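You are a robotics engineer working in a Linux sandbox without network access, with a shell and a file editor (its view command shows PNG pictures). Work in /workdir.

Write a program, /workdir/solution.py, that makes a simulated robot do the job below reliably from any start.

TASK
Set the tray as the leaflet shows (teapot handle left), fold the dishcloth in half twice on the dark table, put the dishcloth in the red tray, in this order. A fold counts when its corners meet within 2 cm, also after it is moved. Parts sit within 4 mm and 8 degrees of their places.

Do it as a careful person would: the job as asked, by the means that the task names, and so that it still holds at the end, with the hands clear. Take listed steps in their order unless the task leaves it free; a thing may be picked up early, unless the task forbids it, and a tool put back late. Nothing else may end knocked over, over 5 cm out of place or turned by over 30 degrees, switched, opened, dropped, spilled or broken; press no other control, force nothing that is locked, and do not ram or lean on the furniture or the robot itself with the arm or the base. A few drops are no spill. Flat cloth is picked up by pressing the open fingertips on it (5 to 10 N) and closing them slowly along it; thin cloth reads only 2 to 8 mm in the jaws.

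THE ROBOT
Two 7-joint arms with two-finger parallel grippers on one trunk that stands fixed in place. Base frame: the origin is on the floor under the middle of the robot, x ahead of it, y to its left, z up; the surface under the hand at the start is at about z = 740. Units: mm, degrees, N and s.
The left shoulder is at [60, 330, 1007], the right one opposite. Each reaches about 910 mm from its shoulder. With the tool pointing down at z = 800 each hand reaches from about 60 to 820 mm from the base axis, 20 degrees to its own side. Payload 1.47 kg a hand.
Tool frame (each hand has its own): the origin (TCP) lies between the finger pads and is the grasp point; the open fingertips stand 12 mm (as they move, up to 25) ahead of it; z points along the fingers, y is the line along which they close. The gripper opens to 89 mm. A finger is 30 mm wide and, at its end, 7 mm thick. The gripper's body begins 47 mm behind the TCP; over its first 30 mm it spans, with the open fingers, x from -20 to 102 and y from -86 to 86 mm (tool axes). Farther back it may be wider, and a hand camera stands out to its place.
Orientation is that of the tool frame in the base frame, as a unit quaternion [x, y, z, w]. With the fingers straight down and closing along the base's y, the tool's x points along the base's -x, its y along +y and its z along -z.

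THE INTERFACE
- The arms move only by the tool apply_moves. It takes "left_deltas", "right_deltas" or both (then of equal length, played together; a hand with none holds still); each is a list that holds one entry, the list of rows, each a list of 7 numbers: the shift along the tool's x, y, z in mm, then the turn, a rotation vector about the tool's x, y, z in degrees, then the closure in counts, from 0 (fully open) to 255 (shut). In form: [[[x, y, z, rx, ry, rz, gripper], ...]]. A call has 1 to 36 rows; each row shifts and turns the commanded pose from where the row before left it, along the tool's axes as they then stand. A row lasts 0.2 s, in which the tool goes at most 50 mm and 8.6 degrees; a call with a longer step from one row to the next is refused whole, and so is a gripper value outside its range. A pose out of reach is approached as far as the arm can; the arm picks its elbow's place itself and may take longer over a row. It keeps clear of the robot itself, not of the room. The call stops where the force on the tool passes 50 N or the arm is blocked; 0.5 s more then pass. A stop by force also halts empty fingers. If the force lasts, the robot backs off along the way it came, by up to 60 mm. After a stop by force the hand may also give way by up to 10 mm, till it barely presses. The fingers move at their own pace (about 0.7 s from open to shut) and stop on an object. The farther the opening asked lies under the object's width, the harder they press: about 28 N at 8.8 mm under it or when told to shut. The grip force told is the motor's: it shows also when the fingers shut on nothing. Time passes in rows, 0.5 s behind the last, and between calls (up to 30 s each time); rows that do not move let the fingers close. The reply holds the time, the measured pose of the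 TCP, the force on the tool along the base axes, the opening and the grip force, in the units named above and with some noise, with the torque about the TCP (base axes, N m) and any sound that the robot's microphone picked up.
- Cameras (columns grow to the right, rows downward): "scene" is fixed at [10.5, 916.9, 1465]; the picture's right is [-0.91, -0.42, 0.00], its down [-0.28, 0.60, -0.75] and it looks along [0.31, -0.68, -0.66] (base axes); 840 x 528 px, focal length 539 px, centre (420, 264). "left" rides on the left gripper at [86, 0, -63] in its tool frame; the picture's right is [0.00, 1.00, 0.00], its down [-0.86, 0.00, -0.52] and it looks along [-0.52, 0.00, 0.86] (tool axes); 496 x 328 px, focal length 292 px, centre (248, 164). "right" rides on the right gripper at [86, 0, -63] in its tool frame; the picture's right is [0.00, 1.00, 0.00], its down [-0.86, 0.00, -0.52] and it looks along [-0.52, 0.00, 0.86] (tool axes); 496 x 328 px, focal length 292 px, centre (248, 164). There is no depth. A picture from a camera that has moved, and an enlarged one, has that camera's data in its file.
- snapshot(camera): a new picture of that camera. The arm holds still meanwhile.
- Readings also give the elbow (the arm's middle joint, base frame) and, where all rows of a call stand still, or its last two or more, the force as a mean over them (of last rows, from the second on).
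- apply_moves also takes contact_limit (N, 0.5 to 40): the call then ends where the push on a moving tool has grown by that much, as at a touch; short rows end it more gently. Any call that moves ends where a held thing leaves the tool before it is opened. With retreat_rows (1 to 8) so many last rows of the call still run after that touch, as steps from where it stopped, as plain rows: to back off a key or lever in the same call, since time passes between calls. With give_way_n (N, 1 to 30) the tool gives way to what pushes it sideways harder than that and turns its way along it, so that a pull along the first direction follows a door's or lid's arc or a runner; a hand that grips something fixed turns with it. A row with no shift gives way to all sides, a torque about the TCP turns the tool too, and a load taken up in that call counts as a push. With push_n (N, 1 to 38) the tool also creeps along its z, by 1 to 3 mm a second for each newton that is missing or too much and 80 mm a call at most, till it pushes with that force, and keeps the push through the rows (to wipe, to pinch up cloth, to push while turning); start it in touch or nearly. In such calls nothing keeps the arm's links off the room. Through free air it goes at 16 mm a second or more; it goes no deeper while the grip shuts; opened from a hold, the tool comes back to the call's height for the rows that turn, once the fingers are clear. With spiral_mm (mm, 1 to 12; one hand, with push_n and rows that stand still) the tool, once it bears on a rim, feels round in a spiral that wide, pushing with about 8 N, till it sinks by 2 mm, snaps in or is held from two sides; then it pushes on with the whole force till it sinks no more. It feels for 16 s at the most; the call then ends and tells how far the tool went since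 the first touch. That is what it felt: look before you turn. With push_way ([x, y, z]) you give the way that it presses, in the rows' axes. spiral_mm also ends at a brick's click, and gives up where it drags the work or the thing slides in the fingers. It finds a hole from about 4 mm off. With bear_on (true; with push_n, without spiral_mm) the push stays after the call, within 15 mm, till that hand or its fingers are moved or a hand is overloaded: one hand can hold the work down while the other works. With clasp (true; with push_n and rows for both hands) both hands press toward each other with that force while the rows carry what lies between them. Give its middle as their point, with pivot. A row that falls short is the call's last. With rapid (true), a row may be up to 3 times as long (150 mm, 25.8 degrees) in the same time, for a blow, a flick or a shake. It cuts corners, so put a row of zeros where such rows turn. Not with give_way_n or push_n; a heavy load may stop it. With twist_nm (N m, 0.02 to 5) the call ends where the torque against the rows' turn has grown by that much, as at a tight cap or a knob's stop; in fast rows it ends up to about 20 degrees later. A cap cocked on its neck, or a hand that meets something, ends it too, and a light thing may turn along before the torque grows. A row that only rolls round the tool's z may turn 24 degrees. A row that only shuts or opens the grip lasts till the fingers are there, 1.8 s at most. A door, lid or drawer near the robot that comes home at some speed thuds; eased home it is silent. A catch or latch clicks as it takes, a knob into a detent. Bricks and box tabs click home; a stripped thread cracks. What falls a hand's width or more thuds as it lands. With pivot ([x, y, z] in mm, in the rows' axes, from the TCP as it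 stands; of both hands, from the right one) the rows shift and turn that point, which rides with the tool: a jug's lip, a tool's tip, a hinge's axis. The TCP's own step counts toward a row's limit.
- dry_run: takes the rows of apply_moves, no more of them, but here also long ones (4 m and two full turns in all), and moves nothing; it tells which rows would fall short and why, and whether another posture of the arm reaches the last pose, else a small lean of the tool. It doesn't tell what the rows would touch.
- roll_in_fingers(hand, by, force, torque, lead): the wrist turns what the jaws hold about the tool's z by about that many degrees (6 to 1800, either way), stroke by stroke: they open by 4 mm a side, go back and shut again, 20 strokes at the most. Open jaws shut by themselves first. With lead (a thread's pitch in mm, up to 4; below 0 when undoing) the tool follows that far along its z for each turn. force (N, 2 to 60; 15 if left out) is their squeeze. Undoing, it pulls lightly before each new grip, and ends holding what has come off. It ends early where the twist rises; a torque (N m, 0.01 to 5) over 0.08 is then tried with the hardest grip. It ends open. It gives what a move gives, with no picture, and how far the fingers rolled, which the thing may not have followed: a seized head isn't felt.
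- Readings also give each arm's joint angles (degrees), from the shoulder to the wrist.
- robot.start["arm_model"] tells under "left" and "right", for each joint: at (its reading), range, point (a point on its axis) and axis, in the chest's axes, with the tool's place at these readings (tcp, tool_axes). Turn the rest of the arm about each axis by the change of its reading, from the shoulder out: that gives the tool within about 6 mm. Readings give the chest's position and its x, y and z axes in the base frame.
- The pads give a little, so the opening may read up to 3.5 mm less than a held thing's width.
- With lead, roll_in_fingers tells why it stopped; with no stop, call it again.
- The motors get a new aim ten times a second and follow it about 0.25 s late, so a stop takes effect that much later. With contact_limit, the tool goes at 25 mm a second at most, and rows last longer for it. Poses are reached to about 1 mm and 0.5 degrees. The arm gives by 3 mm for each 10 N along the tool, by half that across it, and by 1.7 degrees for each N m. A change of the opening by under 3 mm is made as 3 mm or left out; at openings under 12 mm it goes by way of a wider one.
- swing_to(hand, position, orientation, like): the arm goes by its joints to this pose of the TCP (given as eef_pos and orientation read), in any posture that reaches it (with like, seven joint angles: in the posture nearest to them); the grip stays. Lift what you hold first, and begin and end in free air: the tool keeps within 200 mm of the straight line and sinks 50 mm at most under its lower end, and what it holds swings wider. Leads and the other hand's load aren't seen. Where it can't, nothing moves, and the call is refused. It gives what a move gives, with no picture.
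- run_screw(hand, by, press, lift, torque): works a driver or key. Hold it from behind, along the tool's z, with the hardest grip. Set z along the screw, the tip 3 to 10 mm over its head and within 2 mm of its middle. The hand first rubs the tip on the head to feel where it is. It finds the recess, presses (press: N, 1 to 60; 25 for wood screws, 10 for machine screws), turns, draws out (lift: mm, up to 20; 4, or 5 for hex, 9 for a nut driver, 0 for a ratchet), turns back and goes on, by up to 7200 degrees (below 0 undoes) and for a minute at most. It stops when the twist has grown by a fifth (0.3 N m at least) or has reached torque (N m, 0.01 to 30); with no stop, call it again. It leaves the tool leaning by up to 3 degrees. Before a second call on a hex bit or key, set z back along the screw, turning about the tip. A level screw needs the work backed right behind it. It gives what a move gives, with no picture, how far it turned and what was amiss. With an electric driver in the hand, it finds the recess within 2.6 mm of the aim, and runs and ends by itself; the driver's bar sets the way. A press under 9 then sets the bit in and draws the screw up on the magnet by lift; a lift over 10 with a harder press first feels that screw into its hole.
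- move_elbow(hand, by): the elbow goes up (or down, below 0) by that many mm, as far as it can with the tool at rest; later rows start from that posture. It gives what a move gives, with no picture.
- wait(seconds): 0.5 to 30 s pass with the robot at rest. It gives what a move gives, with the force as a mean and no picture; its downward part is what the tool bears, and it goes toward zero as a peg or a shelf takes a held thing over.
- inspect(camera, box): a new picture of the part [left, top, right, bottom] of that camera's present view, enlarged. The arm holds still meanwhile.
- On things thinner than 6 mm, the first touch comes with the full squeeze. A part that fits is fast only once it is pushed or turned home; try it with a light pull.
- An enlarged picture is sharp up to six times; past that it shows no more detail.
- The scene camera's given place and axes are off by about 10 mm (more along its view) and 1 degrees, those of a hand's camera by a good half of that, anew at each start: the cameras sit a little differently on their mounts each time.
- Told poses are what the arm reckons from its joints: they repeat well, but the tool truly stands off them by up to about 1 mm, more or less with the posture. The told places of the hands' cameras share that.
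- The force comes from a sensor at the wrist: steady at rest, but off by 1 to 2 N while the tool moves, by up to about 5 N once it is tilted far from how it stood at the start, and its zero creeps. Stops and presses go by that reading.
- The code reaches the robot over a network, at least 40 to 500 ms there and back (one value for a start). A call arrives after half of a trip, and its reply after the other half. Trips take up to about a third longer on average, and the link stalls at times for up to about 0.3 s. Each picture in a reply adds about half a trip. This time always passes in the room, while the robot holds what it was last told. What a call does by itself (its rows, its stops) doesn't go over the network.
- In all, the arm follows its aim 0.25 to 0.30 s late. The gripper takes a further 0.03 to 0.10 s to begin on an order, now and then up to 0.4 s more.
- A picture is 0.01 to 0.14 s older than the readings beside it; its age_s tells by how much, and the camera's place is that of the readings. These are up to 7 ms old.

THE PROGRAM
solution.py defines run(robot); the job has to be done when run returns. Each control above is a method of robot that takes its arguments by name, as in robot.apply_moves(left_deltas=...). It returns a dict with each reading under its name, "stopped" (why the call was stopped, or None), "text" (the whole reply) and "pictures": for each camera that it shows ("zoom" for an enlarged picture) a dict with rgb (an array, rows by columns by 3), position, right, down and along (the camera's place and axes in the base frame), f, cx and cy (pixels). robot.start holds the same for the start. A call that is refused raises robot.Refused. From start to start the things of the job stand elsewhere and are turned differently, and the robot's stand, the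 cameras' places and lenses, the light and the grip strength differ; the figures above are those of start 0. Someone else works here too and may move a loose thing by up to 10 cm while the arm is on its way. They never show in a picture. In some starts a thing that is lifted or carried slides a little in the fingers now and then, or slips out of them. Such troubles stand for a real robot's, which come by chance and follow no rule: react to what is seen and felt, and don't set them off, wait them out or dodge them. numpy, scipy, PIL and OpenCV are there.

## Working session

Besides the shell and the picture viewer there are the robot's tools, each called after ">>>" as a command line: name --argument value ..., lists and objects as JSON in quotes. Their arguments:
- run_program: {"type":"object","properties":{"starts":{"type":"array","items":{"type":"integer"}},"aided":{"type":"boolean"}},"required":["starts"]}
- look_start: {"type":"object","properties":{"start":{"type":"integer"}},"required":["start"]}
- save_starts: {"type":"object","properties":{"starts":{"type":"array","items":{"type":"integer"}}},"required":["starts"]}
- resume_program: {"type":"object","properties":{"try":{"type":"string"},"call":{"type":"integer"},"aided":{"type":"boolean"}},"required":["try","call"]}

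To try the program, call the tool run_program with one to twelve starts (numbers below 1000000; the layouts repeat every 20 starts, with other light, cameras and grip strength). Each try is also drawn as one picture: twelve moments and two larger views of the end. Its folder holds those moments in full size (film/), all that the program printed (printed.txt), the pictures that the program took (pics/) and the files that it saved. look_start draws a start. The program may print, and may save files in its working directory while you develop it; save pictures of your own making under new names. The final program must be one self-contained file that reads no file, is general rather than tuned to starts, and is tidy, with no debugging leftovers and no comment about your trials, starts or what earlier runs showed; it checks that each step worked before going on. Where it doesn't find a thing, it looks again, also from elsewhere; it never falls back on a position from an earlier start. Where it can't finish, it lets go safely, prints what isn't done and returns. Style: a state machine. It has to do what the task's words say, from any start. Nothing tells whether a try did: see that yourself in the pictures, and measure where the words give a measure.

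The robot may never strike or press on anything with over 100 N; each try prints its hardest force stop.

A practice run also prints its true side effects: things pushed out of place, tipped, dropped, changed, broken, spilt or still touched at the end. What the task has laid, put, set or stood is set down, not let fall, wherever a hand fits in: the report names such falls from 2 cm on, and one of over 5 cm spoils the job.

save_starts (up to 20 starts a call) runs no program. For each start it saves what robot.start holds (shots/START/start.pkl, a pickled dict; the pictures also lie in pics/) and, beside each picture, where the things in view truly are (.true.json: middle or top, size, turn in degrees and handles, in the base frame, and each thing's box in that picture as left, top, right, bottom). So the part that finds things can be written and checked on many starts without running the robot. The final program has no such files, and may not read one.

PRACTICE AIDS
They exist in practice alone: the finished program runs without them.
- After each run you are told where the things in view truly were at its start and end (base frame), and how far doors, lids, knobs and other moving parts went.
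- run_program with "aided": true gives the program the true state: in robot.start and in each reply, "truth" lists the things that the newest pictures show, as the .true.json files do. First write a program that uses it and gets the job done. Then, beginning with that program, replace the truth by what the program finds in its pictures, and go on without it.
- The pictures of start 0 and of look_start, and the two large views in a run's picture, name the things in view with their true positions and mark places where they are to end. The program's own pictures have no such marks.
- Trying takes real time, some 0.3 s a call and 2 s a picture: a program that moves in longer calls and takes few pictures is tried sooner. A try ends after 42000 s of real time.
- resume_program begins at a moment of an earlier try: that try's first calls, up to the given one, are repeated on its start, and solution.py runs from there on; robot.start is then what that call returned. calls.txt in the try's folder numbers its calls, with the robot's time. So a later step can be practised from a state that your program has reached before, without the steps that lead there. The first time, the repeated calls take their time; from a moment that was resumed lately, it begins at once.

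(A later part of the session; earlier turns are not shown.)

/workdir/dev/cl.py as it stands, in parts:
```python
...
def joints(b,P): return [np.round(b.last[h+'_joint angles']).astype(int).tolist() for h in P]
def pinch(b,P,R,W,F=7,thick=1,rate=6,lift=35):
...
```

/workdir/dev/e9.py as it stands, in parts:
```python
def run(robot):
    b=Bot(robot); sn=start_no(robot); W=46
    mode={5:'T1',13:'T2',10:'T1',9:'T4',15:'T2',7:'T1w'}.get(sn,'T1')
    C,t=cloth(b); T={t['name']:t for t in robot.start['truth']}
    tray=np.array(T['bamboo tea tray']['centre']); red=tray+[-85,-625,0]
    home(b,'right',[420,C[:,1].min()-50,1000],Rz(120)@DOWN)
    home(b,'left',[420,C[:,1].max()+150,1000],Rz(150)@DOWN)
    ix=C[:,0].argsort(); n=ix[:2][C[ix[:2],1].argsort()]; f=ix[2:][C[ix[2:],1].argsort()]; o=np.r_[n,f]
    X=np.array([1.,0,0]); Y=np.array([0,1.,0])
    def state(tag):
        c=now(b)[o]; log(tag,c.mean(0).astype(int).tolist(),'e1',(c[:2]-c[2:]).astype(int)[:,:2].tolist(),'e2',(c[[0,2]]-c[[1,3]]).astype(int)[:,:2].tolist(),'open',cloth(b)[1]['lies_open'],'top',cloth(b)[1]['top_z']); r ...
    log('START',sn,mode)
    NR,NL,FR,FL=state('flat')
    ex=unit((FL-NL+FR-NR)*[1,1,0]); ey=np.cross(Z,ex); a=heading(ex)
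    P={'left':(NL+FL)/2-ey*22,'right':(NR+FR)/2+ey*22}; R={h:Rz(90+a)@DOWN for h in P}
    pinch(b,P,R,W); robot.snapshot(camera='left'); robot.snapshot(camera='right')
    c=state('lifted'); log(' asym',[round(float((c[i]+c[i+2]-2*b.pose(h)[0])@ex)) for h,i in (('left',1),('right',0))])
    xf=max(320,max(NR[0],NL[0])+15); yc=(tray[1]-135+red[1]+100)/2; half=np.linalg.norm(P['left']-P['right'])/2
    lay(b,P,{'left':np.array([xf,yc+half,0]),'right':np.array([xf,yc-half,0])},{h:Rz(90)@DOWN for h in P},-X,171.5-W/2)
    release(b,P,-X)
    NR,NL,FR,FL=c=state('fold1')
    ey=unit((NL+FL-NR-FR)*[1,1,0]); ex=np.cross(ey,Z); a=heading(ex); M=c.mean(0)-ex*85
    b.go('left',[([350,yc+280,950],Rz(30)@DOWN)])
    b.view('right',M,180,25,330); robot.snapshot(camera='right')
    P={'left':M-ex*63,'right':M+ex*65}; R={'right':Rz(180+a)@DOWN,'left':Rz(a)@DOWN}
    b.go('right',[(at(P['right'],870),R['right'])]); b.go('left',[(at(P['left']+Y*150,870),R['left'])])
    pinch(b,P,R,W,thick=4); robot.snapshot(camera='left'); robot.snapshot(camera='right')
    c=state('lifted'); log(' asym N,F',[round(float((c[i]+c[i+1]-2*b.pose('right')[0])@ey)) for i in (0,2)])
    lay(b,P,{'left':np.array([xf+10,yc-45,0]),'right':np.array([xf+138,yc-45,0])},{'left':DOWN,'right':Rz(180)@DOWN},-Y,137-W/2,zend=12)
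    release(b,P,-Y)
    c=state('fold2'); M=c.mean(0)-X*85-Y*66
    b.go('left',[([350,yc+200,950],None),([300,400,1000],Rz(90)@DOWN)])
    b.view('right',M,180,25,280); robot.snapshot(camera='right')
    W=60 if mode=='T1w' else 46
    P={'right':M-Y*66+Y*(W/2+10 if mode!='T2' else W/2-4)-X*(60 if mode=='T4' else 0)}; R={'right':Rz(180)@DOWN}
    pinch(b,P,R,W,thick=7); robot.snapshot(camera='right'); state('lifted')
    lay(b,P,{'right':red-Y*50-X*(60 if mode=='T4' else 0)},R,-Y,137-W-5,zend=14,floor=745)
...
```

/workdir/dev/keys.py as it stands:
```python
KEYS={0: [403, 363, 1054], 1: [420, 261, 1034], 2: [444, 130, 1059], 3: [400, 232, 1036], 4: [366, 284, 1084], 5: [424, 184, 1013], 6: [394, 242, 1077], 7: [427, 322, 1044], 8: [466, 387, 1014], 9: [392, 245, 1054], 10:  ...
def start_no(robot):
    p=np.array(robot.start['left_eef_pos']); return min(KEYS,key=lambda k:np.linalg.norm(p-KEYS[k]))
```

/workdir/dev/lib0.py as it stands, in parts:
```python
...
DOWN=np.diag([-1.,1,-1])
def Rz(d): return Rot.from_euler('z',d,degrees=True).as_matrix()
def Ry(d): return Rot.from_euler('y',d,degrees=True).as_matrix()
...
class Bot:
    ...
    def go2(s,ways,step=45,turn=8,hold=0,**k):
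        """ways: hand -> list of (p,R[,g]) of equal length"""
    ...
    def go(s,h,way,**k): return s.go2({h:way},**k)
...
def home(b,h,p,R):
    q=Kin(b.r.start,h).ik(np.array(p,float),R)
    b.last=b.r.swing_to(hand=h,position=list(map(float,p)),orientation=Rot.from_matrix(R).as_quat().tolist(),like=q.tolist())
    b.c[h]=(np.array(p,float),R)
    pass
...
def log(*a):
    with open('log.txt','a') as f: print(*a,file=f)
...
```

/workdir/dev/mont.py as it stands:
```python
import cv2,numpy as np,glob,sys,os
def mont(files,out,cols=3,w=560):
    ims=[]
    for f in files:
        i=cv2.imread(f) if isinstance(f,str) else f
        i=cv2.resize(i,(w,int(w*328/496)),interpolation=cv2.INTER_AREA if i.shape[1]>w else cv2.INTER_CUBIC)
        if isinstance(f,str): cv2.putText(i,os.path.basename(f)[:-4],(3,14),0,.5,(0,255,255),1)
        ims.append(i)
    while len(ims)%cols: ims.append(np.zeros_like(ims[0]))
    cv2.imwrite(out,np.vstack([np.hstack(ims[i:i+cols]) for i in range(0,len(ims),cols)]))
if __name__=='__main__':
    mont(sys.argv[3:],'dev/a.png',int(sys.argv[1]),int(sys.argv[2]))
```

>>> run_program --starts '[5,13,10,9,15,7]' --aided true

```text
start 5: the program ran to its end; ended at 107 s after 54 calls; force stops 0; side effects: none; picture: runs/014_start5/film.png
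truly, at the start (base frame, mm): clay teapot middle [386.0, 216.0, 772.0], turned -7.0 degrees; tea strainer middle [338.0, 55.0, 758.0], turned 78.0 degrees; teapot lid middle [352.0, -30.0, 756.0], turned 93.0 degrees; green tea caddy middle [577.0, -61.0, 775.0], turned 97.0 degrees; caddy lid middle [438.0, 27.0, 750.0], turned 71.0 degrees; tasting cup middle [504.0, 313.0, 765.0], turned 44.0 degrees; tasting cup middle [345.0, 348.0, 765.0], turned 137.0 degrees; tasting cup middle [607.0, 304.0, 765.0], turned -170.0 degrees; tasting cup middle [635.0, 379.0, 765.0], turned -80.0 degrees; dishcloth middle [478.0, -239.0, 741.0], its own corners [[303.0, -96.0, 741.0], [302.0, -369.0, 741.0], [645.0, -376.0, 741.0], [646.0, -103.0, 742.0]], 100% lying open; dark table top [630.0, -100.0, 740.0], turned -90.0 degrees; towel basket top [500.0, -500.0, 745.0], turned -90.0 degrees; bamboo tea tray middle [585.0, 125.0, 748.0], turned -90.0 degrees; red tray middle [500.0, -500.0, 755.0], turned -90.0 degrees
truly, at the end (base frame, mm): clay teapot middle [386.0, 216.0, 772.0], turned -7.0 degrees; tea strainer middle [338.0, 55.0, 758.0], turned 78.0 degrees; teapot lid middle [352.0, -30.0, 756.0], turned 93.0 degrees; caddy lid middle [438.0, 27.0, 750.0], turned 71.0 degrees; tasting cup middle [504.0, 313.0, 765.0], turned 44.0 degrees; tasting cup middle [345.0, 348.0, 765.0], turned 137.0 degrees; tasting cup middle [607.0, 304.0, 765.0], turned -170.0 degrees; tasting cup middle [635.0, 379.0, 765.0], turned -80.0 degrees; dishcloth middle [502.0, -464.0, 755.0], its own corners [[586.0, -344.0, 741.0], [569.0, -594.0, 746.0], [577.0, -593.0, 746.0], [579.0, -344.0, 743.0]], 45% lying open; towel basket top [500.0, -500.0, 745.0], turned -90.0 degrees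; red tray middle [500.0, -500.0, 755.0], turned -90.0 degrees; red end cap middle [500.0, 685.0, 753.0], turned 90.0 degrees

start 13: the program ran to its end; ended at 124 s after 54 calls; force stops 0; side effects: none; picture: runs/014_start13/film.png
truly, at the start (base frame, mm): clay teapot middle [390.0, 189.0, 772.0], turned 8.0 degrees; tea strainer middle [340.0, 51.0, 758.0], turned 86.0 degrees; teapot lid middle [352.0, -31.0, 756.0], turned 77.0 degrees; green tea caddy middle [459.0, 329.0, 775.0], turned 45.0 degrees; caddy lid middle [443.0, -57.0, 750.0], turned 99.0 degrees; tasting cup middle [448.0, 44.0, 765.0], turned -40.0 degrees; tasting cup middle [720.0, 437.0, 765.0], turned 57.0 degrees; tasting cup middle [565.0, 303.0, 765.0], turned 85.0 degrees; tasting cup middle [360.0, 340.0, 765.0], turned -176.0 degrees; dishcloth middle [511.0, -225.0, 741.0], its own corners [[339.0, -79.0, 741.0], [333.0, -352.0, 741.0], [676.0, -365.0, 741.0], [681.0, -92.0, 742.0]], 100% lying open; dark table top [630.0, -100.0, 740.0], turned -90.0 degrees; towel basket top [500.0, -500.0, 745.0], turned -90.0 degrees; bamboo tea tray middle [585.0, 125.0, 748.0], turned -90.0 degrees; tea tray leaflet middle [807.0, 31.0, 873.0], turned -84.0 degrees; red tray middle [500.0, -500.0, 755.0], turned -90.0 degrees
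truly, at the end (base frame, mm): clay teapot middle [390.0, 189.0, 772.0], turned 8.0 degrees; tea strainer middle [340.0, 51.0, 758.0], turned 86.0 degrees; teapot lid middle [352.0, -31.0, 756.0], turned 77.0 degrees; green tea caddy middle [459.0, 329.0, 775.0], turned 45.0 degrees; caddy lid middle [443.0, -57.0, 750.0], turned 99.0 degrees; tasting cup middle [448.0, 44.0, 765.0], turned -40.0 degrees; tasting cup middle [720.0, 437.0, 765.0], turned 57.0 degrees; tasting cup middle [565.0, 303.0, 765.0], turned 85.0 degrees; tasting cup middle [360.0, 340.0, 765.0], turned -176.0 degrees; dishcloth middle [475.0, -437.0, 760.0], its own corners [[428.0, -268.0, 741.0], [528.0, -379.0, 754.0], [544.0, -555.0, 746.0], [513.0, -337.0, 742.0]], 47% lying open; dark table top [630.0, -100.0, 740.0], turned -90.0 degrees; towel basket top [500.0, -500.0, 745.0], turned -90.0 degrees; red tray middle [500.0, -500.0, 755.0], turned -90.0 degrees; red end cap middle [500.0, 685.0, 753.0], turned 90.0 degrees

start 10: the program ran to its end; ended at 101 s after 54 calls; force stops 0; side effects: none; picture: runs/014_start10/film.png
truly, at the start (base frame, mm): clay teapot middle [274.0, 381.0, 772.0], turned -10.0 degrees; tea strainer middle [231.0, 251.0, 758.0], turned 99.0 degrees; teapot lid middle [244.0, 170.0, 756.0], turned 87.0 degrees; green tea caddy middle [549.0, 506.0, 775.0], turned -78.0 degrees; caddy lid middle [341.0, 224.0, 750.0], turned 95.0 degrees; tasting cup middle [314.0, 514.0, 765.0], turned -79.0 degrees; tasting cup middle [650.0, 605.0, 765.0], turned -61.0 degrees; tasting cup middle [459.0, 543.0, 765.0], turned 46.0 degrees; tasting cup middle [344.0, 623.0, 765.0], turned 60.0 degrees; dishcloth middle [428.0, -33.0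, 741.0], its own corners [[243.0, 98.0, 741.0], [261.0, -175.0, 741.0], [604.0, -158.0, 741.0], [586.0, 115.0, 742.0]], 100% lying open; dark table top [530.0, 100.0, 740.0], turned -90.0 degrees; towel basket top [400.0, -300.0, 745.0], turned -90.0 degrees; bamboo tea tray middle [485.0, 325.0, 748.0], turned -90.0 degrees; tea tray leaflet middle [721.0, 326.0, 873.0], turned -96.0 degrees; red tray middle [400.0, -300.0, 755.0], turned -90.0 degrees
truly, at the end (base frame, mm): clay teapot middle [274.0, 381.0, 772.0], turned -10.0 degrees; tea strainer middle [231.0, 251.0, 758.0], turned 99.0 degrees; teapot lid middle [244.0, 170.0, 756.0], turned 87.0 degrees; green tea caddy middle [549.0, 506.0, 775.0], turned -78.0 degrees; caddy lid middle [341.0, 224.0, 750.0], turned 95.0 degrees; tasting cup middle [314.0, 514.0, 765.0], turned -79.0 degrees; tasting cup middle [650.0, 605.0, 765.0], turned -61.0 degrees; tasting cup middle [459.0, 543.0, 765.0], turned 46.0 degrees; tasting cup middle [344.0, 623.0, 765.0], turned 60.0 degrees; dishcloth middle [399.0, -274.0, 756.0], its own corners [[477.0, -148.0, 741.0], [472.0, -394.0, 746.0], [478.0, -394.0, 746.0], [474.0, -155.0, 745.0]], 44% lying open; dark table top [530.0, 100.0, 740.0], turned -90.0 degrees; towel basket top [400.0, -300.0, 745.0], turned -90.0 degrees; red tray middle [400.0, -300.0, 755.0], turned -90.0 degrees; bamboo tea tray middle [485.0, 325.0, 748.0], turned -90.0 degrees

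start 9: the program ran to its end; ended at 98 s after 54 calls; force stops 0; side effects: none; picture: runs/014_start9/film.png
truly, at the start (base frame, mm): clay teapot middle [340.0, 283.0, 772.0], turned -3.0 degrees; tea strainer middle [321.0, 150.0, 758.0], turned 110.0 degrees; teapot lid middle [314.0, 62.0, 756.0], turned 93.0 degrees; green tea caddy middle [405.0, 152.0, 775.0], turned 87.0 degrees; caddy lid middle [400.0, 66.0, 750.0], turned 94.0 degrees; tasting cup middle [390.0, 400.0, 765.0], turned 94.0 degrees; tasting cup middle [598.0, 442.0, 765.0], turned -101.0 degrees; tasting cup middle [514.0, 423.0, 765.0], turned -13.0 degrees; tasting cup middle [469.0, 545.0, 765.0], turned -31.0 degrees; dishcloth middle [436.0, -135.0, 741.0], its own corners [[254.0, 0.0, 741.0], [266.0, -273.0, 741.0], [609.0, -264.0, 741.0], [597.0, 9.0, 742.0]], 100% lying open; dark table top [580.0, 0.0, 740.0], turned -90.0 degrees; towel basket top [450.0, -400.0, 745.0], turned -90.0 degrees; bamboo tea tray middle [535.0, 225.0, 748.0], turned -90.0 degrees
truly, at the end (base frame, mm): clay teapot middle [340.0, 283.0, 772.0], turned -3.0 degrees; tea strainer middle [321.0, 150.0, 758.0], turned 110.0 degrees; teapot lid middle [314.0, 62.0, 756.0], turned 93.0 degrees; green tea caddy middle [405.0, 152.0, 775.0], turned 87.0 degrees; caddy lid middle [400.0, 66.0, 750.0], turned 94.0 degrees; tasting cup middle [390.0, 400.0, 765.0], turned 94.0 degrees; tasting cup middle [598.0, 442.0, 765.0], turned -101.0 degrees; tasting cup middle [514.0, 423.0, 765.0], turned -13.0 degrees; tasting cup middle [469.0, 545.0, 765.0], turned -31.0 degrees; dishcloth middle [407.0, -361.0, 758.0], its own corners [[435.0, -209.0, 741.0], [379.0, -374.0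, 746.0], [398.0, -410.0, 746.0], [442.0, -228.0, 743.0]], 39% lying open; dark table top [580.0, 0.0, 740.0], turned -90.0 degrees; towel basket top [450.0, -400.0, 745.0], turned -90.0 degrees; red tray middle [450.0, -400.0, 755.0], turned -90.0 degrees; bamboo tea tray middle [535.0, 225.0, 748.0], turned -90.0 degrees

start 15: the program ran to its end; ended at 102 s after 54 calls; force stops 0; side effects: none; picture: runs/014_start15/film.png
truly, at the start (base frame, mm): clay teapot middle [361.0, 380.0, 772.0], turned 1.0 degrees; tea strainer middle [326.0, 255.0, 758.0], turned 90.0 degrees; teapot lid middle [287.0, 166.0, 756.0], turned 92.0 degrees; green tea caddy middle [311.0, 520.0, 775.0], turned 139.0 degrees; caddy lid middle [401.0, 169.0, 750.0], turned 104.0 degrees; tasting cup middle [461.0, 614.0, 765.0], turned -47.0 degrees; tasting cup middle [621.0, 515.0, 765.0], turned 72.0 degrees; tasting cup middle [395.0, 517.0, 765.0], turned 165.0 degrees; tasting cup middle [562.0, 624.0, 765.0], turned 100.0 degrees; dishcloth middle [487.0, -35.0, 741.0], its own corners [[323.0, 120.0, 741.0], [302.0, -152.0, 741.0], [644.0, -184.0, 741.0], [664.0, 89.0, 742.0]], 100% lying open; dark table top [580.0, 100.0, 740.0], turned -90.0 degrees; towel basket top [450.0, -300.0, 745.0], turned -90.0 degrees; bamboo tea tray middle [535.0, 325.0, 748.0], turned -90.0 degrees; red tray middle [450.0, -300.0, 755.0], turned -90.0 degrees; tea tray leaflet middle [782.0, 252.0, 873.0], turned -87.0 degrees
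truly, at the end (base frame, mm): clay teapot middle [361.0, 380.0, 772.0], turned 1.0 degrees; tea strainer middle [326.0, 255.0, 758.0], turned 90.0 degrees; teapot lid middle [287.0, 166.0, 756.0], turned 92.0 degrees; green tea caddy middle [311.0, 520.0, 775.0], turned 139.0 degrees; caddy lid middle [401.0, 169.0, 750.0], turned 104.0 degrees; tasting cup middle [461.0, 614.0, 765.0], turned -47.0 degrees; tasting cup middle [621.0, 515.0, 765.0], turned 72.0 degrees; tasting cup middle [395.0, 517.0, 765.0], turned 165.0 degrees; tasting cup middle [562.0, 624.0, 765.0], turned 100.0 degrees; dishcloth middle [455.0, -260.0, 754.0], its own corners [[541.0, -130.0, 741.0], [494.0, -369.0, 746.0], [507.0, -394.0, 746.0], [541.0, -147.0, 743.0]], 47% lying open; dark table top [580.0, 100.0, 740.0], turned -90.0 degrees; towel basket top [450.0, -300.0, 745.0], turned -90.0 degrees; red tray middle [450.0, -300.0, 755.0], turned -90.0 degrees; bamboo tea tray middle [535.0, 325.0, 748.0], turned -90.0 degrees

start 7: the program ran to its end; ended at 106 s after 54 calls; force stops 0; side effects: none; picture: runs/014_start7/film.png
truly, at the start (base frame, mm): clay teapot middle [389.0, 343.0, 772.0], turned -6.0 degrees; tea strainer middle [338.0, 209.0, 758.0], turned 98.0 degrees; teapot lid middle [331.0, 126.0, 756.0], turned 94.0 degrees; green tea caddy middle [435.0, 198.0, 775.0], turned 83.0 degrees; caddy lid middle [452.0, 122.0, 750.0], turned 83.0 degrees; tasting cup middle [645.0, 488.0, 765.0], turned 62.0 degrees; tasting cup middle [624.0, 588.0, 765.0], turned 146.0 degrees; tasting cup middle [429.0, 483.0, 765.0], turned -67.0 degrees; tasting cup middle [451.0, 575.0, 765.0], turned -150.0 degrees; dishcloth middle [532.0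, -87.0, 741.0], its own corners [[365.0, 66.0, 741.0], [349.0, -206.0, 741.0], [691.0, -233.0, 741.0], [707.0, 41.0, 742.0]], 100% lying open; dark table top [630.0, 50.0, 740.0], turned -90.0 degrees; towel basket top [500.0, -350.0, 745.0], turned -90.0 degrees; bamboo tea tray middle [585.0, 275.0, 748.0], turned -90.0 degrees; red tray middle [500.0, -350.0, 755.0], turned -90.0 degrees
truly, at the end (base frame, mm): clay teapot middle [389.0, 343.0, 772.0], turned -6.0 degrees; tea strainer middle [338.0, 209.0, 758.0], turned 98.0 degrees; teapot lid middle [331.0, 126.0, 756.0], turned 94.0 degrees; green tea caddy middle [435.0, 198.0, 775.0], turned 83.0 degrees; caddy lid middle [452.0, 122.0, 750.0], turned 83.0 degrees; tasting cup middle [645.0, 488.0, 765.0], turned 62.0 degrees; tasting cup middle [624.0, 588.0, 765.0], turned 146.0 degrees; tasting cup middle [429.0, 483.0, 765.0], turned -67.0 degrees; tasting cup middle [451.0, 575.0, 765.0], turned -150.0 degrees; dishcloth middle [497.0, -325.0, 757.0], its own corners [[555.0, -181.0, 741.0], [583.0, -360.0, 746.0], [561.0, -444.0, 746.0], [568.0, -210.0, 760.0]], 43% lying open; dark table top [630.0, 50.0, 740.0], turned -90.0 degrees; towel basket top [500.0, -350.0, 745.0], turned -90.0 degrees; red tray middle [500.0, -350.0, 755.0], turned -90.0 degrees; bamboo tea tray middle [585.0, 275.0, 748.0], turned -90.0 degrees
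```

```bash
cd /workdir; for s in 5 13 10 9 15 7; do cut -c1-220 runs/014_start$s/log.txt; done; python3 dev/mont.py 6 320 $(for s in 5 13 10 9 15 7; do ls runs/014_start$s/pics/*.png | grep -v 000_ | grep -E "right.png" | sed -n '3p;4p;6p;7p;8p;10p'; done)
```

```text
START 5 T1
flat [474, -236, 741] e1 [[-343, 7], [-343, 7]] e2 [[-1, -273], [-1, -273]] open 1.0 top 742.0
 pinch W 46 z [741.2, 741.2] w [3.6, 2.4] [2.4, 2.4] [[40, 39, 10, 92, -8, 50, -39], [-12, 7, 9, 140, -2, 32, 90]]
lifted [470, -233, 741] e1 [[-289, 2], [-283, 3]] e2 [[-1, -274], [5, -273]] open 0.87 top 787.0
 asym [-7, -1]
 laid [[44, 23, 14, 123, -9, 35, -26], [-6, -15, 10, 171, 7, 24, 87]]
fold1 [469, -201, 742] e1 [[-4, 0], [6, 0]] e2 [[-4, -273], [6, -273]] open 0.53 top 760.0
SHORT left [ 0.1 57.2 57.3] ['left hand out of reach, approached as far as the arm can: row 3 (row 3: the arm would meet the other arm; short by 19.0 mm and 0.0 degrees)']
SHORT right [ 0.4 -0.8 55.2] ['left hand out of reach, approached as far as the arm can: row 3 (row 3: the arm would meet the other arm; short by 19.0 mm and 0.0 degrees)']
SHORT left [-0.9 56.9 87.2] ['left hand out of reach, approached as far as the arm can: row 1 (row 1: the arm would meet the other arm; short by 8.0 mm and 0.0 degrees)']
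SHORT right [ 0.3 -0.7 78.1] ['left hand out of reach, approached as far as the arm can: row 1 (row 1: the arm would meet the other arm; short by 8.0 mm and 0.0 degrees)']
SHORT left [-0.6 31.6 14.7] ['left hand out of reach, approached as far as the arm can: row 3 (row 3: the arm would meet the other arm; short by 9.0 mm and 0.0 degrees)']
 pinch W 46 z [824.6, 815.6] w [0.0, 0.0] [0.0, 0.0] [[51, 29, 12, 105, -8, 47, -112], [129, -14, -112, 140, -22, 36, 34]]
lifted [469, -201, 742] e1 [[-4, 0], [6, 0]] e2 [[-4, -273], [6, -273]] open 0.53 top 760.0
 asym N,F [1, 1]
SHORT left [ -8.7 -79.8 -71.7] ['left hand out of reach, approached as far as the arm can: row 1 (row 1: the arm would meet the other arm; short by 12.0 mm and 0.0 degrees)']
SHORT right [  -8.1 -108.6  -64.9] ['left hand out of reach, approached as far as the arm can: row 1 (row 1: the arm would meet the other arm; short by 12.0 mm and 0.0 degrees)']
SHORT left [-0.6 33.4 24.9] ['left hand out of reach, approached as far as the arm can: row 18 (row 18: the arm would meet the other arm; short by 9.0 mm and 0.0 degrees)']
SHORT right [-0.5 27.1 18.7] ['left hand out of reach, approached as far as the arm can: row 18 (row 18: the arm would meet the other arm; short by 9.0 mm and 0.0 degrees)']
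 laid [[16, 70, 75, 87, -68, 78, -82], [118, -33, -103, 137, -48, 46, 49]]
SHORT left [  0.4  13.8 -72.1] ['left hand out of reach, approached as far as the arm can: row 5 (row 5: the arm would meet the other arm; short by 10.0 mm and 0.0 degrees)']
SHORT right [  0.    4.  -67.5] ['left hand out of reach, approached as far as the arm can: row 5 (row 5: the arm would meet the other arm; short by 10.0 mm and 0.0 degrees)']
fold2 [469, -201, 742] e1 [[-4, 0], [6, 0]] e2 [[-4, -273], [6, -273]] open 0.53 top 760.0
 pinch W 46 z [742.6] w [6.0] [4.4] [[80, -34, -81, 154, -52, 44, 43]]
lifted [467, -205, 751] e1 [[-4, 1], [6, 0]] e2 [[-12, -245], [-2, -246]] open 0.46 top 788.0
 laid [[90, -48, -110, 120, -58, 56, 12]]
tray [577, -468, 744] e1 [[-8, -1], [7, 0]] e2 [[-17, -250], [-2, -249]] open 0.45 top 778.0
START 13 T2
flat [507, -222, 741] e1 [[-343, 13], [-342, 13]] e2 [[-6, -273], [-5, -273]] open 1.0 top 742.0
 pinch W 46 z [740.9, 740.7] w [4.7, 2.5] [2.5, 2.5] [[39, 41, 6, 87, -5, 52, -44], [-9, 12, 8, 134, -2, 34, 93]]
lifted [504, -219, 741] e1 [[-290, 5], [-283, 5]] e2 [[-3, -274], [4, -274]] open 0.87 top 787.0
 asym [-6, 3]
 laid [[45, 25, 10, 118, -7, 37, -30], [-6, -8, 9, 164, 4, 24, 89]]
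fold1 [501, -204, 752] e1 [[-5, 6], [-7, 3]] e2 [[13, -263], [11, -266]] open 0.53 top 765.0
SHORT left [ 0.  65.8 58.2] ['left hand out of reach, approached as far as the arm can: row 3 (row 3: the arm would meet the other arm; short by 28.0 mm and 0.0 degrees)']
SHORT right [-0.1 -0.8 55. ] ['left hand out of reach, approached as far as the arm can: row 3 (row 3: the arm would meet the other arm; short by 28.0 mm and 0.0 degrees)']
SHORT left [ 0.3 66.6 87.6] ['left hand out of reach, approached as far as the arm can: row 1 (row 1: the arm would meet the other arm; short by 8.0 mm and 0.0 degrees)']
SHORT right [ 0.2 -0.6 78.1] ['left hand out of reach, approached as far as the arm can: row 1 (row 1: the arm would meet the other arm; short by 8.0 mm and 0.0 degrees)']
SHORT left [ 0.1 12.4  3.7] ['left hand out of reach, approached as far as the arm can: row 5 (row 5: the arm would meet the other arm; short by 12.0 mm and 0.0 degrees)']
 pinch W 46 z [824.8, 816.3] w [0.0, 0.0] [0.0, 0.0] [[52, 37, 11, 93, -8, 51, -111], [-53, 31, 70, 132, -43, 45, 44]]
lifted [501, -204, 752] e1 [[-5, 6], [-7, 3]] e2 [[13, -263], [11, -266]] open 0.53 top 765.0
 asym N,F [5, -5]
SHORT left [ -10.  -106.8  -80.2] ['left hand out of reach, approached as far as the arm can: row 1 (row 1: the arm would meet the other arm; short by 13.0 mm and 0.0 degrees)']
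SHORT right [ -10.1 -112.1  -69.9] ['left hand out of reach, approached as far as the arm can: row 1 (row 1: the arm would meet the other arm; short by 13.0 mm and 0.0 degrees)']
 laid [[55, 49, 11, 77, -10, 55, -112], [-63, 48, 75, 130, -62, 55, 53]]
SHORT left [ -0.8  11.9 -72.7] ['left hand out of reach, approached as far as the arm can: row 5 (row 5: the arm would meet the other arm; short by 8.0 mm and 0.0 degrees)']
SHORT right [ -0.5   5.6 -68.5] ['left hand out of reach, approached as far as the arm can: row 5 (row 5: the arm would meet the other arm; short by 8.0 mm and 0.0 degrees)']
fold2 [497, -208, 747] e1 [[-5, 4], [-7, 4]] e2 [[34, -266], [32, -266]] open 0.53 top 757.0
 pinch W 46 z [742.2] w [5.6] [2.5] [[-94, 44, 92, 148, -61, 54, 45]]
lifted [481, -227, 743] e1 [[47, 16], [-12, 29]] e2 [[42, -271], [-17, -258]] open 0.48 top 788.0
 laid [[-93, 55, 74, 119, -64, 62, 15]]
tray [503, -384, 745] e1 [[-16, 176], [-85, 69]] e2 [[100, -111], [31, -218]] open 0.47 top 789.0
START 10 T1
flat [423, -30, 741] e1 [[-343, -17], [-343, -17]] e2 [[18, -273], [18, -273]] open 1.0 top 742.0
 pinch W 46 z [741.1, 741.8] w [2.2, 2.2] [2.2, 2.2] [[24, 10, 10, 137, -3, 33, -50], [16, 7, 10, 140, -2, 32, 115]]
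lifted [419, -28, 741] e1 [[-289, -18], [-282, -17]] e2 [[18, -273], [25, -272]] open 0.89 top 786.0
 asym [-6, -1]
 laid [[26, 0, 15, 156, 0, 25, -50], [22, -2, 17, 157, 1, 24, 128]]
fold1 [469, -4, 742] e1 [[-4, 3], [-2, 4]] e2 [[2, -273], [4, -272]] open 0.53 top 758.0
SHORT left [-0.2 17.8 52.3] ['left hand out of reach, approached as far as the arm can: row 4 (row 4: the arm would meet the other arm; short by 18.0 mm and 0.0 degrees)']
SHORT right [ 0.4 -0.8 49.6] ['left hand out of reach, approached as far as the arm can: row 4 (row 4: the arm would meet the other arm; short by 18.0 mm and 0.0 degrees)']
SHORT left [ 0.1 14.7 65.4] ['left hand out of reach, approached as far as the arm can: row 3 (row 3: the arm would meet the other arm; short by 7.0 mm and 0.0 degrees)']
SHORT right [-0.2 -0.6 58. ] ['left hand out of reach, approached as far as the arm can: row 3 (row 3: the arm would meet the other arm; short by 7.0 mm and 0.0 degrees)']
SHORT left [ 0.5 12.7 11.4] ['left hand out of reach, approached as far as the arm can: row 1 (row 1: the arm would meet the other arm; short by 7.0 mm and 0.0 degrees)']
 pinch W 46 z [804.4, 796.1] w [0.0, 0.0] [0.0, 0.0] [[158, -18, -108, 138, -29, 39, -107], [16, 23, 25, 119, -14, 41, 49]]
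lifted [469, -4, 742] e1 [[-4, 3], [-2, 4]] e2 [[2, -273], [4, -272]] open 0.53 top 758.0
 asym N,F [5, -2]
SHORT left [  -8.3 -107.1  -31.8] ['left hand out of reach, approached as far as the arm can: row 3 (row 3: the arm would meet the other arm; short by 12.0 mm and 0.0 degrees)']
SHORT right [  -9.7 -110.4  -23.3] ['left hand out of reach, approached as far as the arm can: row 3 (row 3: the arm would meet the other arm; short by 12.0 mm and 0.0 degrees)']
 laid [[173, -38, -117, 126, -49, 46, -91], [-1, 26, 36, 124, -26, 38, 53]]
SHORT left [  0.    6.8 -63.7] ['left hand out of reach, approached as far as the arm can: row 6 (row 6: the arm would meet the other arm; short by 8.0 mm and 0.0 degrees)']
SHORT right [  0.5   4.2 -55. ] ['left hand out of reach, approached as far as the arm can: row 6 (row 6: the arm would meet the other arm; short by 8.0 mm and 0.0 degrees)']
fold2 [465, -4, 742] e1 [[-2, 3], [-1, 5]] e2 [[4, -274], [5, -272]] open 0.53 top 758.0
 pinch W 46 z [742.9] w [5.9] [4.4] [[-5, 5, 40, 145, -6, 31, 40]]
lifted [456, -24, 752] e1 [[0, 4], [0, 7]] e2 [[-12, -247], [-12, -244]] open 0.43 top 797.0
 laid [[-19, -3, 16, 156, 2, 27, -4]]
tray [475, -272, 744] e1 [[-6, 0], [3, 7]] e2 [[-5, -246], [4, -239]] open 0.44 top 783.0
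START 9 T4
flat [431, -132, 741] e1 [[-343, -9], [-343, -9]] e2 [[12, -273], [12, -273]] open 1.0 top 742.0
 pinch W 46 z [741.2, 740.8] w [2.5, 2.5] [2.5, 2.5] [[35, 21, 9, 121, -5, 38, -41], [1, 3, 12, 146, -1, 31, 102]]
lifted [429, -130, 741] e1 [[-289, -11], [-281, -11]] e2 [[12, -273], [20, -273]] open 0.88 top 787.0
 asym [-4, 2]
 laid [[36, 11, 14, 141, -5, 29, -35], [8, -11, 18, 167, 8, 24, 107]]
fold1 [470, -104, 742] e1 [[-3, 3], [-1, 5]] e2 [[2, -274], [4, -272]] open 0.53 top 758.0
SHORT left [-0.3 41.4 55.2] ['left hand out of reach, approached as far as the arm can: row 3 (row 3: the arm would meet the other arm; short by 4.0 mm and 0.0 degrees)']
SHORT right [-0.8 -0.7 55. ] ['left hand out of reach, approached as far as the arm can: row 3 (row 3: the arm would meet the other arm; short by 4.0 mm and 0.0 degrees)']
SHORT left [ 0.4 41.1 82.8] ['left hand out of reach, approached as far as the arm can: row 1 (row 1: the arm would meet the other arm; short by 6.0 mm and 0.0 degrees)']
SHORT right [-0.7 -0.3 77. ] ['left hand out of reach, approached as far as the arm can: row 1 (row 1: the arm would meet the other arm; short by 6.0 mm and 0.0 degrees)']
SHORT left [-0.2 39.3 20.6] ['left hand out of reach, approached as far as the arm can: row 1 (row 1: the arm would meet the other arm; short by 10.0 mm and 0.0 degrees)']
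SHORT right [-0.4 -0.2 12. ] ['left hand out of reach, approached as far as the arm can: row 1 (row 1: the arm would meet the other arm; short by 10.0 mm and 0.0 degrees)']
 pinch W 46 z [820.5, 815.6] w [0.0, 0.0] [0.0, 0.0] [[53, 14, 4, 126, -1, 40, -122], [24, 11, 6, 132, -2, 37, 31]]
lifted [470, -104, 742] e1 [[-3, 3], [-1, 5]] e2 [[2, -274], [4, -272]] open 0.53 top 758.0
 asym N,F [4, -4]
SHORT left [ -8.  -72.2 -72.3] ['left hand out of reach, approached as far as the arm can: row 1 (row 1: the arm would meet the other arm; short by 19.0 mm and 0.0 degrees)']
SHORT right [  -8.3 -110.5  -61.7] ['left hand out of reach, approached as far as the arm can: row 1 (row 1: the arm would meet the other arm; short by 19.0 mm and 0.0 degrees)']
SHORT left [-8.1 87.8 48.7] ['left hand out of reach, approached as far as the arm can: row 1 (row 1: the arm would meet the other arm; short by 7.0 mm and 0.0 degrees)']
SHORT right [-7.6 59.6 63. ] ['left hand out of reach, approached as far as the arm can: row 1 (row 1: the arm would meet the other arm; short by 7.0 mm and 0.0 degrees)']
 laid [[53, 12, 4, 127, -1, 41, -122], [0, 10, 32, 129, -8, 42, 37]]
SHORT left [  1.   14.  -72.1] ['left hand out of reach, approached as far as the arm can: row 5 (row 5: the arm would meet the other arm; short by 10.0 mm and 0.0 degrees)']
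SHORT right [  0.7   4.3 -67.9] ['left hand out of reach, approached as far as the arm can: row 5 (row 5: the arm would meet the other arm; short by 10.0 mm and 0.0 degrees)']
fold2 [470, -104, 742] e1 [[-3, 3], [-1, 5]] e2 [[2, -274], [4, -272]] open 0.53 top 758.0
 pinch W 46 z [742.4] w [8.1] [4.0] [[3, -15, 25, 164, 12, 30, 16]]
lifted [435, -119, 741] e1 [[21, 8], [-3, 13]] e2 [[16, -273], [-8, -268]] open 0.46 top 793.0
 laid [[-16, 0, -4, 154, 0, 27, -20]]
tray [413, -305, 744] e1 [[-19, 36], [-7, 19]] e2 [[-56, -165], [-44, -182]] open 0.39 top 785.0
START 15 T2
flat [483, -31, 741] e1 [[-342, 32], [-341, 31]] e2 [[-21, -272], [-20, -273]] open 1.0 top 742.0
 pinch W 46 z [741.3, 741.1] w [5.1, 2.5] [2.5, 2.5] [[21, 20, 9, 123, -5, 38, -62], [14, 13, 9, 132, -4, 35, 122]]
lifted [480, -27, 741] e1 [[-289, 23], [-272, 23]] e2 [[-25, -273], [-8, -273]] open 0.86 top 788.0
 asym [-6, 0]
 laid [[23, 2, 15, 153, -1, 25, -51], [21, 1, 16, 154, 0, 25, 127]]
fold1 [486, 0, 742] e1 [[-5, 1], [6, 1]] e2 [[1, -273], [12, -273]] open 0.53 top 760.0
SHORT left [-0.4 19.5 52.5] ['left hand out of reach, approached as far as the arm can: row 4 (row 4: the arm would meet the other arm; short by 19.0 mm and 0.0 degrees)']
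SHORT right [ 0.2 -0.5 49.8] ['left hand out of reach, approached as far as the arm can: row 4 (row 4: the arm would meet the other arm; short by 19.0 mm and 0.0 degrees)']
SHORT left [-0.2 15.7 66.8] ['left hand out of reach, approached as far as the arm can: row 3 (row 3: the arm would meet the other arm; short by 8.0 mm and 0.0 degrees)']
SHORT right [-0.1 -0.4 57.5] ['left hand out of reach, approached as far as the arm can: row 3 (row 3: the arm would meet the other arm; short by 8.0 mm and 0.0 degrees)']
SHORT left [-0.9 13.8  6.4] ['left hand out of reach, approached as far as the arm can: row 1 (row 1: the arm would meet the other arm; short by 7.0 mm and 0.0 degrees)']
 pinch W 46 z [805.6, 795.3] w [0.0, 0.0] [0.0, 0.0] [[116, 19, -66, 137, 28, 39, -150], [15, 26, 26, 116, -17, 41, 49]]
lifted [486, 0, 742] e1 [[-5, 1], [6, 1]] e2 [[1, -273], [12, -273]] open 0.53 top 760.0
 asym N,F [2, 0]
SHORT left [  -9.4 -101.6  -50.8] ['left hand out of reach, approached as far as the arm can: row 2 (row 2: the arm would meet the other arm; short by 7.0 mm and 0.0 degrees)']
SHORT right [  -9.4 -107.2  -47.5] ['left hand out of reach, approached as far as the arm can: row 2 (row 2: the arm would meet the other arm; short by 7.0 mm and 0.0 degrees)']
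 laid [[103, 31, -51, 125, 37, 41, -153], [-2, 28, 36, 120, -27, 39, 53]]
SHORT left [ -0.3  13.4 -71.6] ['left hand out of reach, approached as far as the arm can: row 5 (row 5: the arm would meet the other arm; short by 9.0 mm and 0.0 degrees)']
SHORT right [ -0.7   5.9 -68.5] ['left hand out of reach, approached as far as the arm can: row 5 (row 5: the arm would meet the other arm; short by 9.0 mm and 0.0 degrees)']
fold2 [485, 0, 742] e1 [[-3, 2], [5, 3]] e2 [[3, -274], [11, -273]] open 0.52 top 760.0
 pinch W 46 z [741.7] w [5.1] [4.4] [[-1, 6, 33, 143, -6, 32, 37]]
lifted [465, -18, 754] e1 [[-16, 18], [-1, 12]] e2 [[-55, -249], [-40, -255]] open 0.47 top 793.0
 laid [[-17, 6, 14, 145, -3, 29, -1]]
tray [520, -260, 744] e1 [[-13, 25], [0, 17]] e2 [[-47, -239], [-34, -247]] open 0.47 top 776.0
START 7 T1w
flat [528, -83, 741] e1 [[-342, 27], [-342, 25]] e2 [[-16, -272], [-16, -274]] open 1.0 top 742.0
 pinch W 46 z [741.4, 741.0] w [4.8, 3.3] [2.4, 3.3] [[26, 30, 8, 107, -6, 44, -58], [9, 17, 7, 126, -3, 37, 113]]
lifted [525, -81, 741] e1 [[-290, 16], [-283, 17]] e2 [[-14, -274], [-7, -273]] open 0.88 top 787.0
 asym [-7, 1]
 laid [[28, 11, 12, 140, -5, 29, -46], [14, 2, 12, 152, -1, 26, 117]]
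fold1 [528, -51, 742] e1 [[-5, 5], [-5, 5]] e2 [[7, -273], [7, -273]] open 0.53 top 757.0
SHORT left [-0.9 33.3 54.3] ['left hand out of reach, approached as far as the arm can: row 4 (row 4: the arm would meet the other arm; short by 33.0 mm and 0.0 degrees)']
SHORT right [-0.  -0.3 50.2] ['left hand out of reach, approached as far as the arm can: row 4 (row 4: the arm would meet the other arm; short by 33.0 mm and 0.0 degrees)']
SHORT left [-0.5 33.7 82.9] ['left hand out of reach, approached as far as the arm can: row 1 (row 1: the arm would meet the other arm; short by 7.0 mm and 0.0 degrees)']
SHORT right [-0.   0.1 72.7] ['left hand out of reach, approached as far as the arm can: row 1 (row 1: the arm would meet the other arm; short by 7.0 mm and 0.0 degrees)']
SHORT left [-0.  32.5 19.3] ['left hand out of reach, approached as far as the arm can: row 1 (row 1: the arm would meet the other arm; short by 11.0 mm and 0.0 degrees)']
 pinch W 46 z [820.2, 810.8] w [0.0, 0.0] [0.0, 0.0] [[45, 14, 3, 126, -1, 40, -130], [22, 24, 10, 114, -6, 42, 35]]
lifted [528, -51, 742] e1 [[-5, 5], [-5, 5]] e2 [[7, -273], [7, -273]] open 0.53 top 757.0
 asym N,F [6, -4]
SHORT left [-10.8 -82.6 -66.3] ['left hand out of reach, approached as far as the arm can: row 1 (row 1: the arm would meet the other arm; short by 11.0 mm and 0.0 degrees)']
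SHORT right [ -10.4 -107.4  -65.5] ['left hand out of reach, approached as far as the arm can: row 1 (row 1: the arm would meet the other arm; short by 11.0 mm and 0.0 degrees)']
 laid [[48, 29, 5, 112, -4, 40, -125], [-20, 37, 50, 116, -40, 46, 54]]
SHORT left [  0.7   3.9 -48.3] ['left hand out of reach, approached as far as the arm can: row 7 (row 7: the arm would meet the other arm; short by 8.0 mm and 0.0 degrees)']
SHORT right [  0.7   2.6 -41.4] ['left hand out of reach, approached as far as the arm can: row 7 (row 7: the arm would meet the other arm; short by 8.0 mm and 0.0 degrees)']
fold2 [527, -51, 742] e1 [[-4, 6], [-5, 5]] e2 [[7, -273], [6, -274]] open 0.55 top 757.0
 pinch W 60 z [742.1] w [5.5] [5.3] [[-36, 19, 61, 137, -28, 37, 47]]
lifted [512, -64, 744] e1 [[17, 7], [-13, 28]] e2 [[1, -260], [-29, -239]] open 0.44 top 793.0
 laid [[-64, 24, 54, 132, -33, 38, 15]]
tray [566, -298, 748] e1 [[22, 84], [-13, 29]] e2 [[28, -179], [-7, -234]] open 0.43 top 789.0
```

```bash
cd /workdir; cat > dev/e10.py <<'E'
import re
def run(robot):
    b=Bot(robot); X=np.array([1.,0,0]); Y=np.array([0,1.,0])
    def rows(h,way):
        p,R=b.c[h]; o=[]
        for q,Q in way:
            o.append([*(R.T@(np.array(q)-p)).tolist(),*Rot.from_matrix(R.T@Q).as_rotvec(degrees=True).tolist(),b.g[h]]); p,R=np.array(q),Q
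        return [o]
    home(b,'left',[350,300,1000],Rz(60)@DOWN); home(b,'right',[500,-300,950],Rz(180)@DOWN)
    for y in (-270,-150,-30,80):
        xc=420; M=np.array([xc,y,860.])
        b.go('left',[([xc-110,200,900],DOWN)]); b.go('right',[(M+X*110,Rz(180)@DOWN)]); b.go('left',[(M-X*110,DOWN)])
        log('y',y,joints(b,b.g))
        for ll,lr in ((0,0),(4,4),(8,8),(0,12),(12,0)):
            ds=np.arange(190,80,-5)
            t=robot.dry_run(left_deltas=rows('left',[(M-X*d/2,Ry(-ll)@DOWN) for d in ds]),right_deltas=rows('right',[(M+X*d/2,Ry(lr)@Rz(180)@DOWN) for d in ds]))['text']
            m=re.findall(r'row (\d+)',t); log('  lean',ll,lr,'short at',ds[int(m[0])-1] if m else None,t[:130].replace('\n',' '))
        for d in (170,160,150,140):
            b.go2({'left':[(M-X*d/2,DOWN)],'right':[(M+X*d/2,Rz(180)@DOWN)]}); log('   d',d,joints(b,b.g))
        b.go2({'left':[(M-X*110,DOWN)],'right':[(M+X*110,Rz(180)@DOWN)]})
        b.go('left',[([xc-110,200,900],DOWN)]); home(b,'left',[xc-110,200,950],Rz(30)@DOWN); home(b,'right',[500,-300,950],Rz(180)@DOWN)
E
cat dev/lib0.py dev/keys.py dev/cl.py dev/e10.py > solution.py
```

```text
(no output)
```

>>> run_program --starts '[10]' --aided true

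```text
start 10: the program ran to its end; ended at 88 s after 66 calls; force stops 0; side effects: none; picture: runs/015_start10/film.png
truly, at the start (base frame, mm): clay teapot middle [274.0, 381.0, 772.0], turned -10.0 degrees; tea strainer middle [231.0, 251.0, 758.0], turned 99.0 degrees; teapot lid middle [244.0, 170.0, 756.0], turned 87.0 degrees; green tea caddy middle [549.0, 506.0, 775.0], turned -78.0 degrees; caddy lid middle [341.0, 224.0, 750.0], turned 95.0 degrees; tasting cup middle [314.0, 514.0, 765.0], turned -79.0 degrees; tasting cup middle [650.0, 605.0, 765.0], turned -61.0 degrees; tasting cup middle [459.0, 543.0, 765.0], turned 46.0 degrees; tasting cup middle [344.0, 623.0, 765.0], turned 60.0 degrees; dishcloth middle [428.0, -33.0, 741.0], its own corners [[243.0, 98.0, 741.0], [261.0, -175.0, 741.0], [604.0, -158.0, 741.0], [586.0, 115.0, 742.0]], 100% lying open; dark table top [530.0, 100.0, 740.0], turned -90.0 degrees; towel basket top [400.0, -300.0, 745.0], turned -90.0 degrees; bamboo tea tray middle [485.0, 325.0, 748.0], turned -90.0 degrees; tea tray leaflet middle [721.0, 326.0, 873.0], turned -96.0 degrees; red tray middle [400.0, -300.0, 755.0], turned -90.0 degrees
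truly, at the end (base frame, mm): clay teapot middle [274.0, 381.0, 772.0], turned -10.0 degrees; tea strainer middle [231.0, 251.0, 758.0], turned 99.0 degrees; teapot lid middle [244.0, 170.0, 756.0], turned 87.0 degrees; green tea caddy middle [549.0, 506.0, 775.0], turned -78.0 degrees; caddy lid middle [341.0, 224.0, 750.0], turned 95.0 degrees; tasting cup middle [314.0, 514.0, 765.0], turned -79.0 degrees; tasting cup middle [650.0, 605.0, 765.0], turned -61.0 degrees; tasting cup middle [459.0, 543.0, 765.0], turned 46.0 degrees; tasting cup middle [344.0, 623.0, 765.0], turned 60.0 degrees; dishcloth middle [428.0, -33.0, 741.0], its own corners [[243.0, 98.0, 741.0], [261.0, -175.0, 741.0], [604.0, -158.0, 741.0], [586.0, 115.0, 742.0]], 100% lying open; dark table top [530.0, 100.0, 740.0], turned -90.0 degrees; towel basket top [400.0, -300.0, 745.0], turned -90.0 degrees; red tray middle [400.0, -300.0, 755.0], turned -90.0 degrees; bamboo tea tray middle [485.0, 325.0, 748.0], turned -90.0 degrees; tea tray leaflet middle [721.0, 326.0, 873.0], turned -96.0 degrees
```

```bash
cd /workdir; cut -c1-170 runs/015_start10/log.txt
```

```text
y -270 [[56, 42, 17, 75, -13, 64, -105], [3, 9, 4, 125, -1, 46, 8]]
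  lean 0 0 short at None every row is in reach
  lean 4 4 short at None every row is in reach
  lean 8 8 short at None every row is in reach
  lean 0 12 short at None every row is in reach
  lean 12 0 short at None every row is in reach
   d 170 [[54, 45, 17, 71, -13, 66, -108], [3, 5, 5, 130, -1, 45, 8]]
   d 160 [[54, 45, 17, 70, -13, 66, -108], [3, 4, 5, 132, -1, 45, 8]]
   d 150 [[54, 46, 17, 70, -13, 66, -108], [3, 3, 5, 132, -1, 44, 8]]
STOP 21.5 stopped in row 1 (left hand): the arm was blocked (arm near the other arm); the commanded pose is now the measured one [('left', [341.1, -269.8, 860.3], [54.1, 
   d 140 [[54, 46, 17, 70, -13, 66, -108], [3, 3, 5, 132, -1, 45, 8]]
y -150 [[52, 21, 11, 109, -5, 51, -114], [11, 14, 11, 118, -3, 48, 23]]
  lean 0 0 short at None every row is in reach
  lean 4 4 short at None every row is in reach
  lean 8 8 short at None every row is in reach
  lean 0 12 short at None every row is in reach
  lean 12 0 short at None every row is in reach
   d 170 [[50, 23, 11, 106, -5, 52, -116], [11, 10, 11, 123, -3, 47, 24]]
   d 160 [[50, 23, 11, 105, -5, 52, -117], [11, 9, 11, 124, -2, 46, 24]]
   d 150 [[50, 24, 11, 105, -5, 52, -117], [-34, 16, 58, 125, -18, 48, 36]]
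   d 140 [[50, 24, 11, 104, -5, 52, -117], [-45, 22, 71, 126, -27, 50, 43]]
y -30 [[47, 3, 8, 133, -1, 44, -124], [22, 24, 12, 104, -6, 52, 36]]
  lean 0 0 short at None every row is in reach
  lean 4 4 short at None every row is in reach
  lean 8 8 short at None every row is in reach
  lean 0 12 short at None every row is in reach
  lean 12 0 short at None every row is in reach
   d 170 [[46, 5, 7, 130, -1, 45, -127], [22, 20, 12, 110, -5, 51, 38]]
   d 160 [[46, 6, 7, 129, -1, 45, -127], [23, 19, 13, 111, -5, 50, 38]]
   d 150 [[45, 6, 7, 128, -1, 45, -128], [23, 19, 13, 112, -5, 50, 38]]
   d 140 [[45, 6, 7, 128, -1, 45, -128], [23, 18, 13, 113, -5, 50, 38]]
y 80 [[44, -12, 2, 150, 0, 43, -135], [30, 36, 14, 85, -10, 60, 47]]
  lean 0 0 short at None every row is in reach
  lean 4 4 short at None every row is in reach
  lean 8 8 short at None every row is in reach
  lean 0 12 short at None every row is in reach
  lean 12 0 short at None every row is in reach
   d 170 [[42, -9, 0, 146, 0, 43, -138], [31, 32, 15, 91, -9, 57, 48]]
   d 160 [[42, -8, 0, 146, 0, 43, -138], [31, 32, 15, 92, -9, 57, 49]]
   d 150 [[42, -8, -1, 145, 0, 43, -139], [31, 31, 15, 93, -9, 57, 49]]
   d 140 [[42, -7, -1, 144, 0, 43, -139], [31, 31, 15, 94, -9, 56, 49]]
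```

```bash
cd /workdir; python3 - <<'E'
s=open('dev/e9.py').read()
s=s.replace("P={'left':M-ex*63,'right':M+ex*65}; R={'right':Rz(180+a)@DOWN,'left':Rz(a)@DOWN}","LN=6; R0={'right':Ry(LN)@Rz(180)@DOWN,'left':Ry(-LN)@DOWN}; P={'left':M-ex*65,'right':M+ex*67}; R={h:Rz(a)@R0[h] for h in P}")
s=s.replace("pinch(b,P,R,W,thick=4)","pinch(b,P,R,W,thick=5)")
s=s.replace("{'left':np.array([xf+10,yc-45,0]),'right':np.array([xf+138,yc-45,0])},{'left':DOWN,'right':Rz(180)@DOWN}","{'left':np.array([xf+10,yc-45,0]),'right':np.array([xf+142,yc-45,0])},R0")
s=s.replace("{5:'T1',13:'T2',10:'T1',9:'T4',15:'T2',7:'T1w'}","{2:'T1',18:'T2',10:'T1',9:'T4',15:'T2',7:'T1w'}")
s=s.replace("yc=(tray[1]-135+red[1]+100)/2","yc=(tray[1]-135+red[1]+100)/2-25")
open('dev/e9.py','w').write(s)
E
cat dev/lib0.py dev/keys.py dev/cl.py dev/e9.py > solution.py
```

```text
(no output)
```

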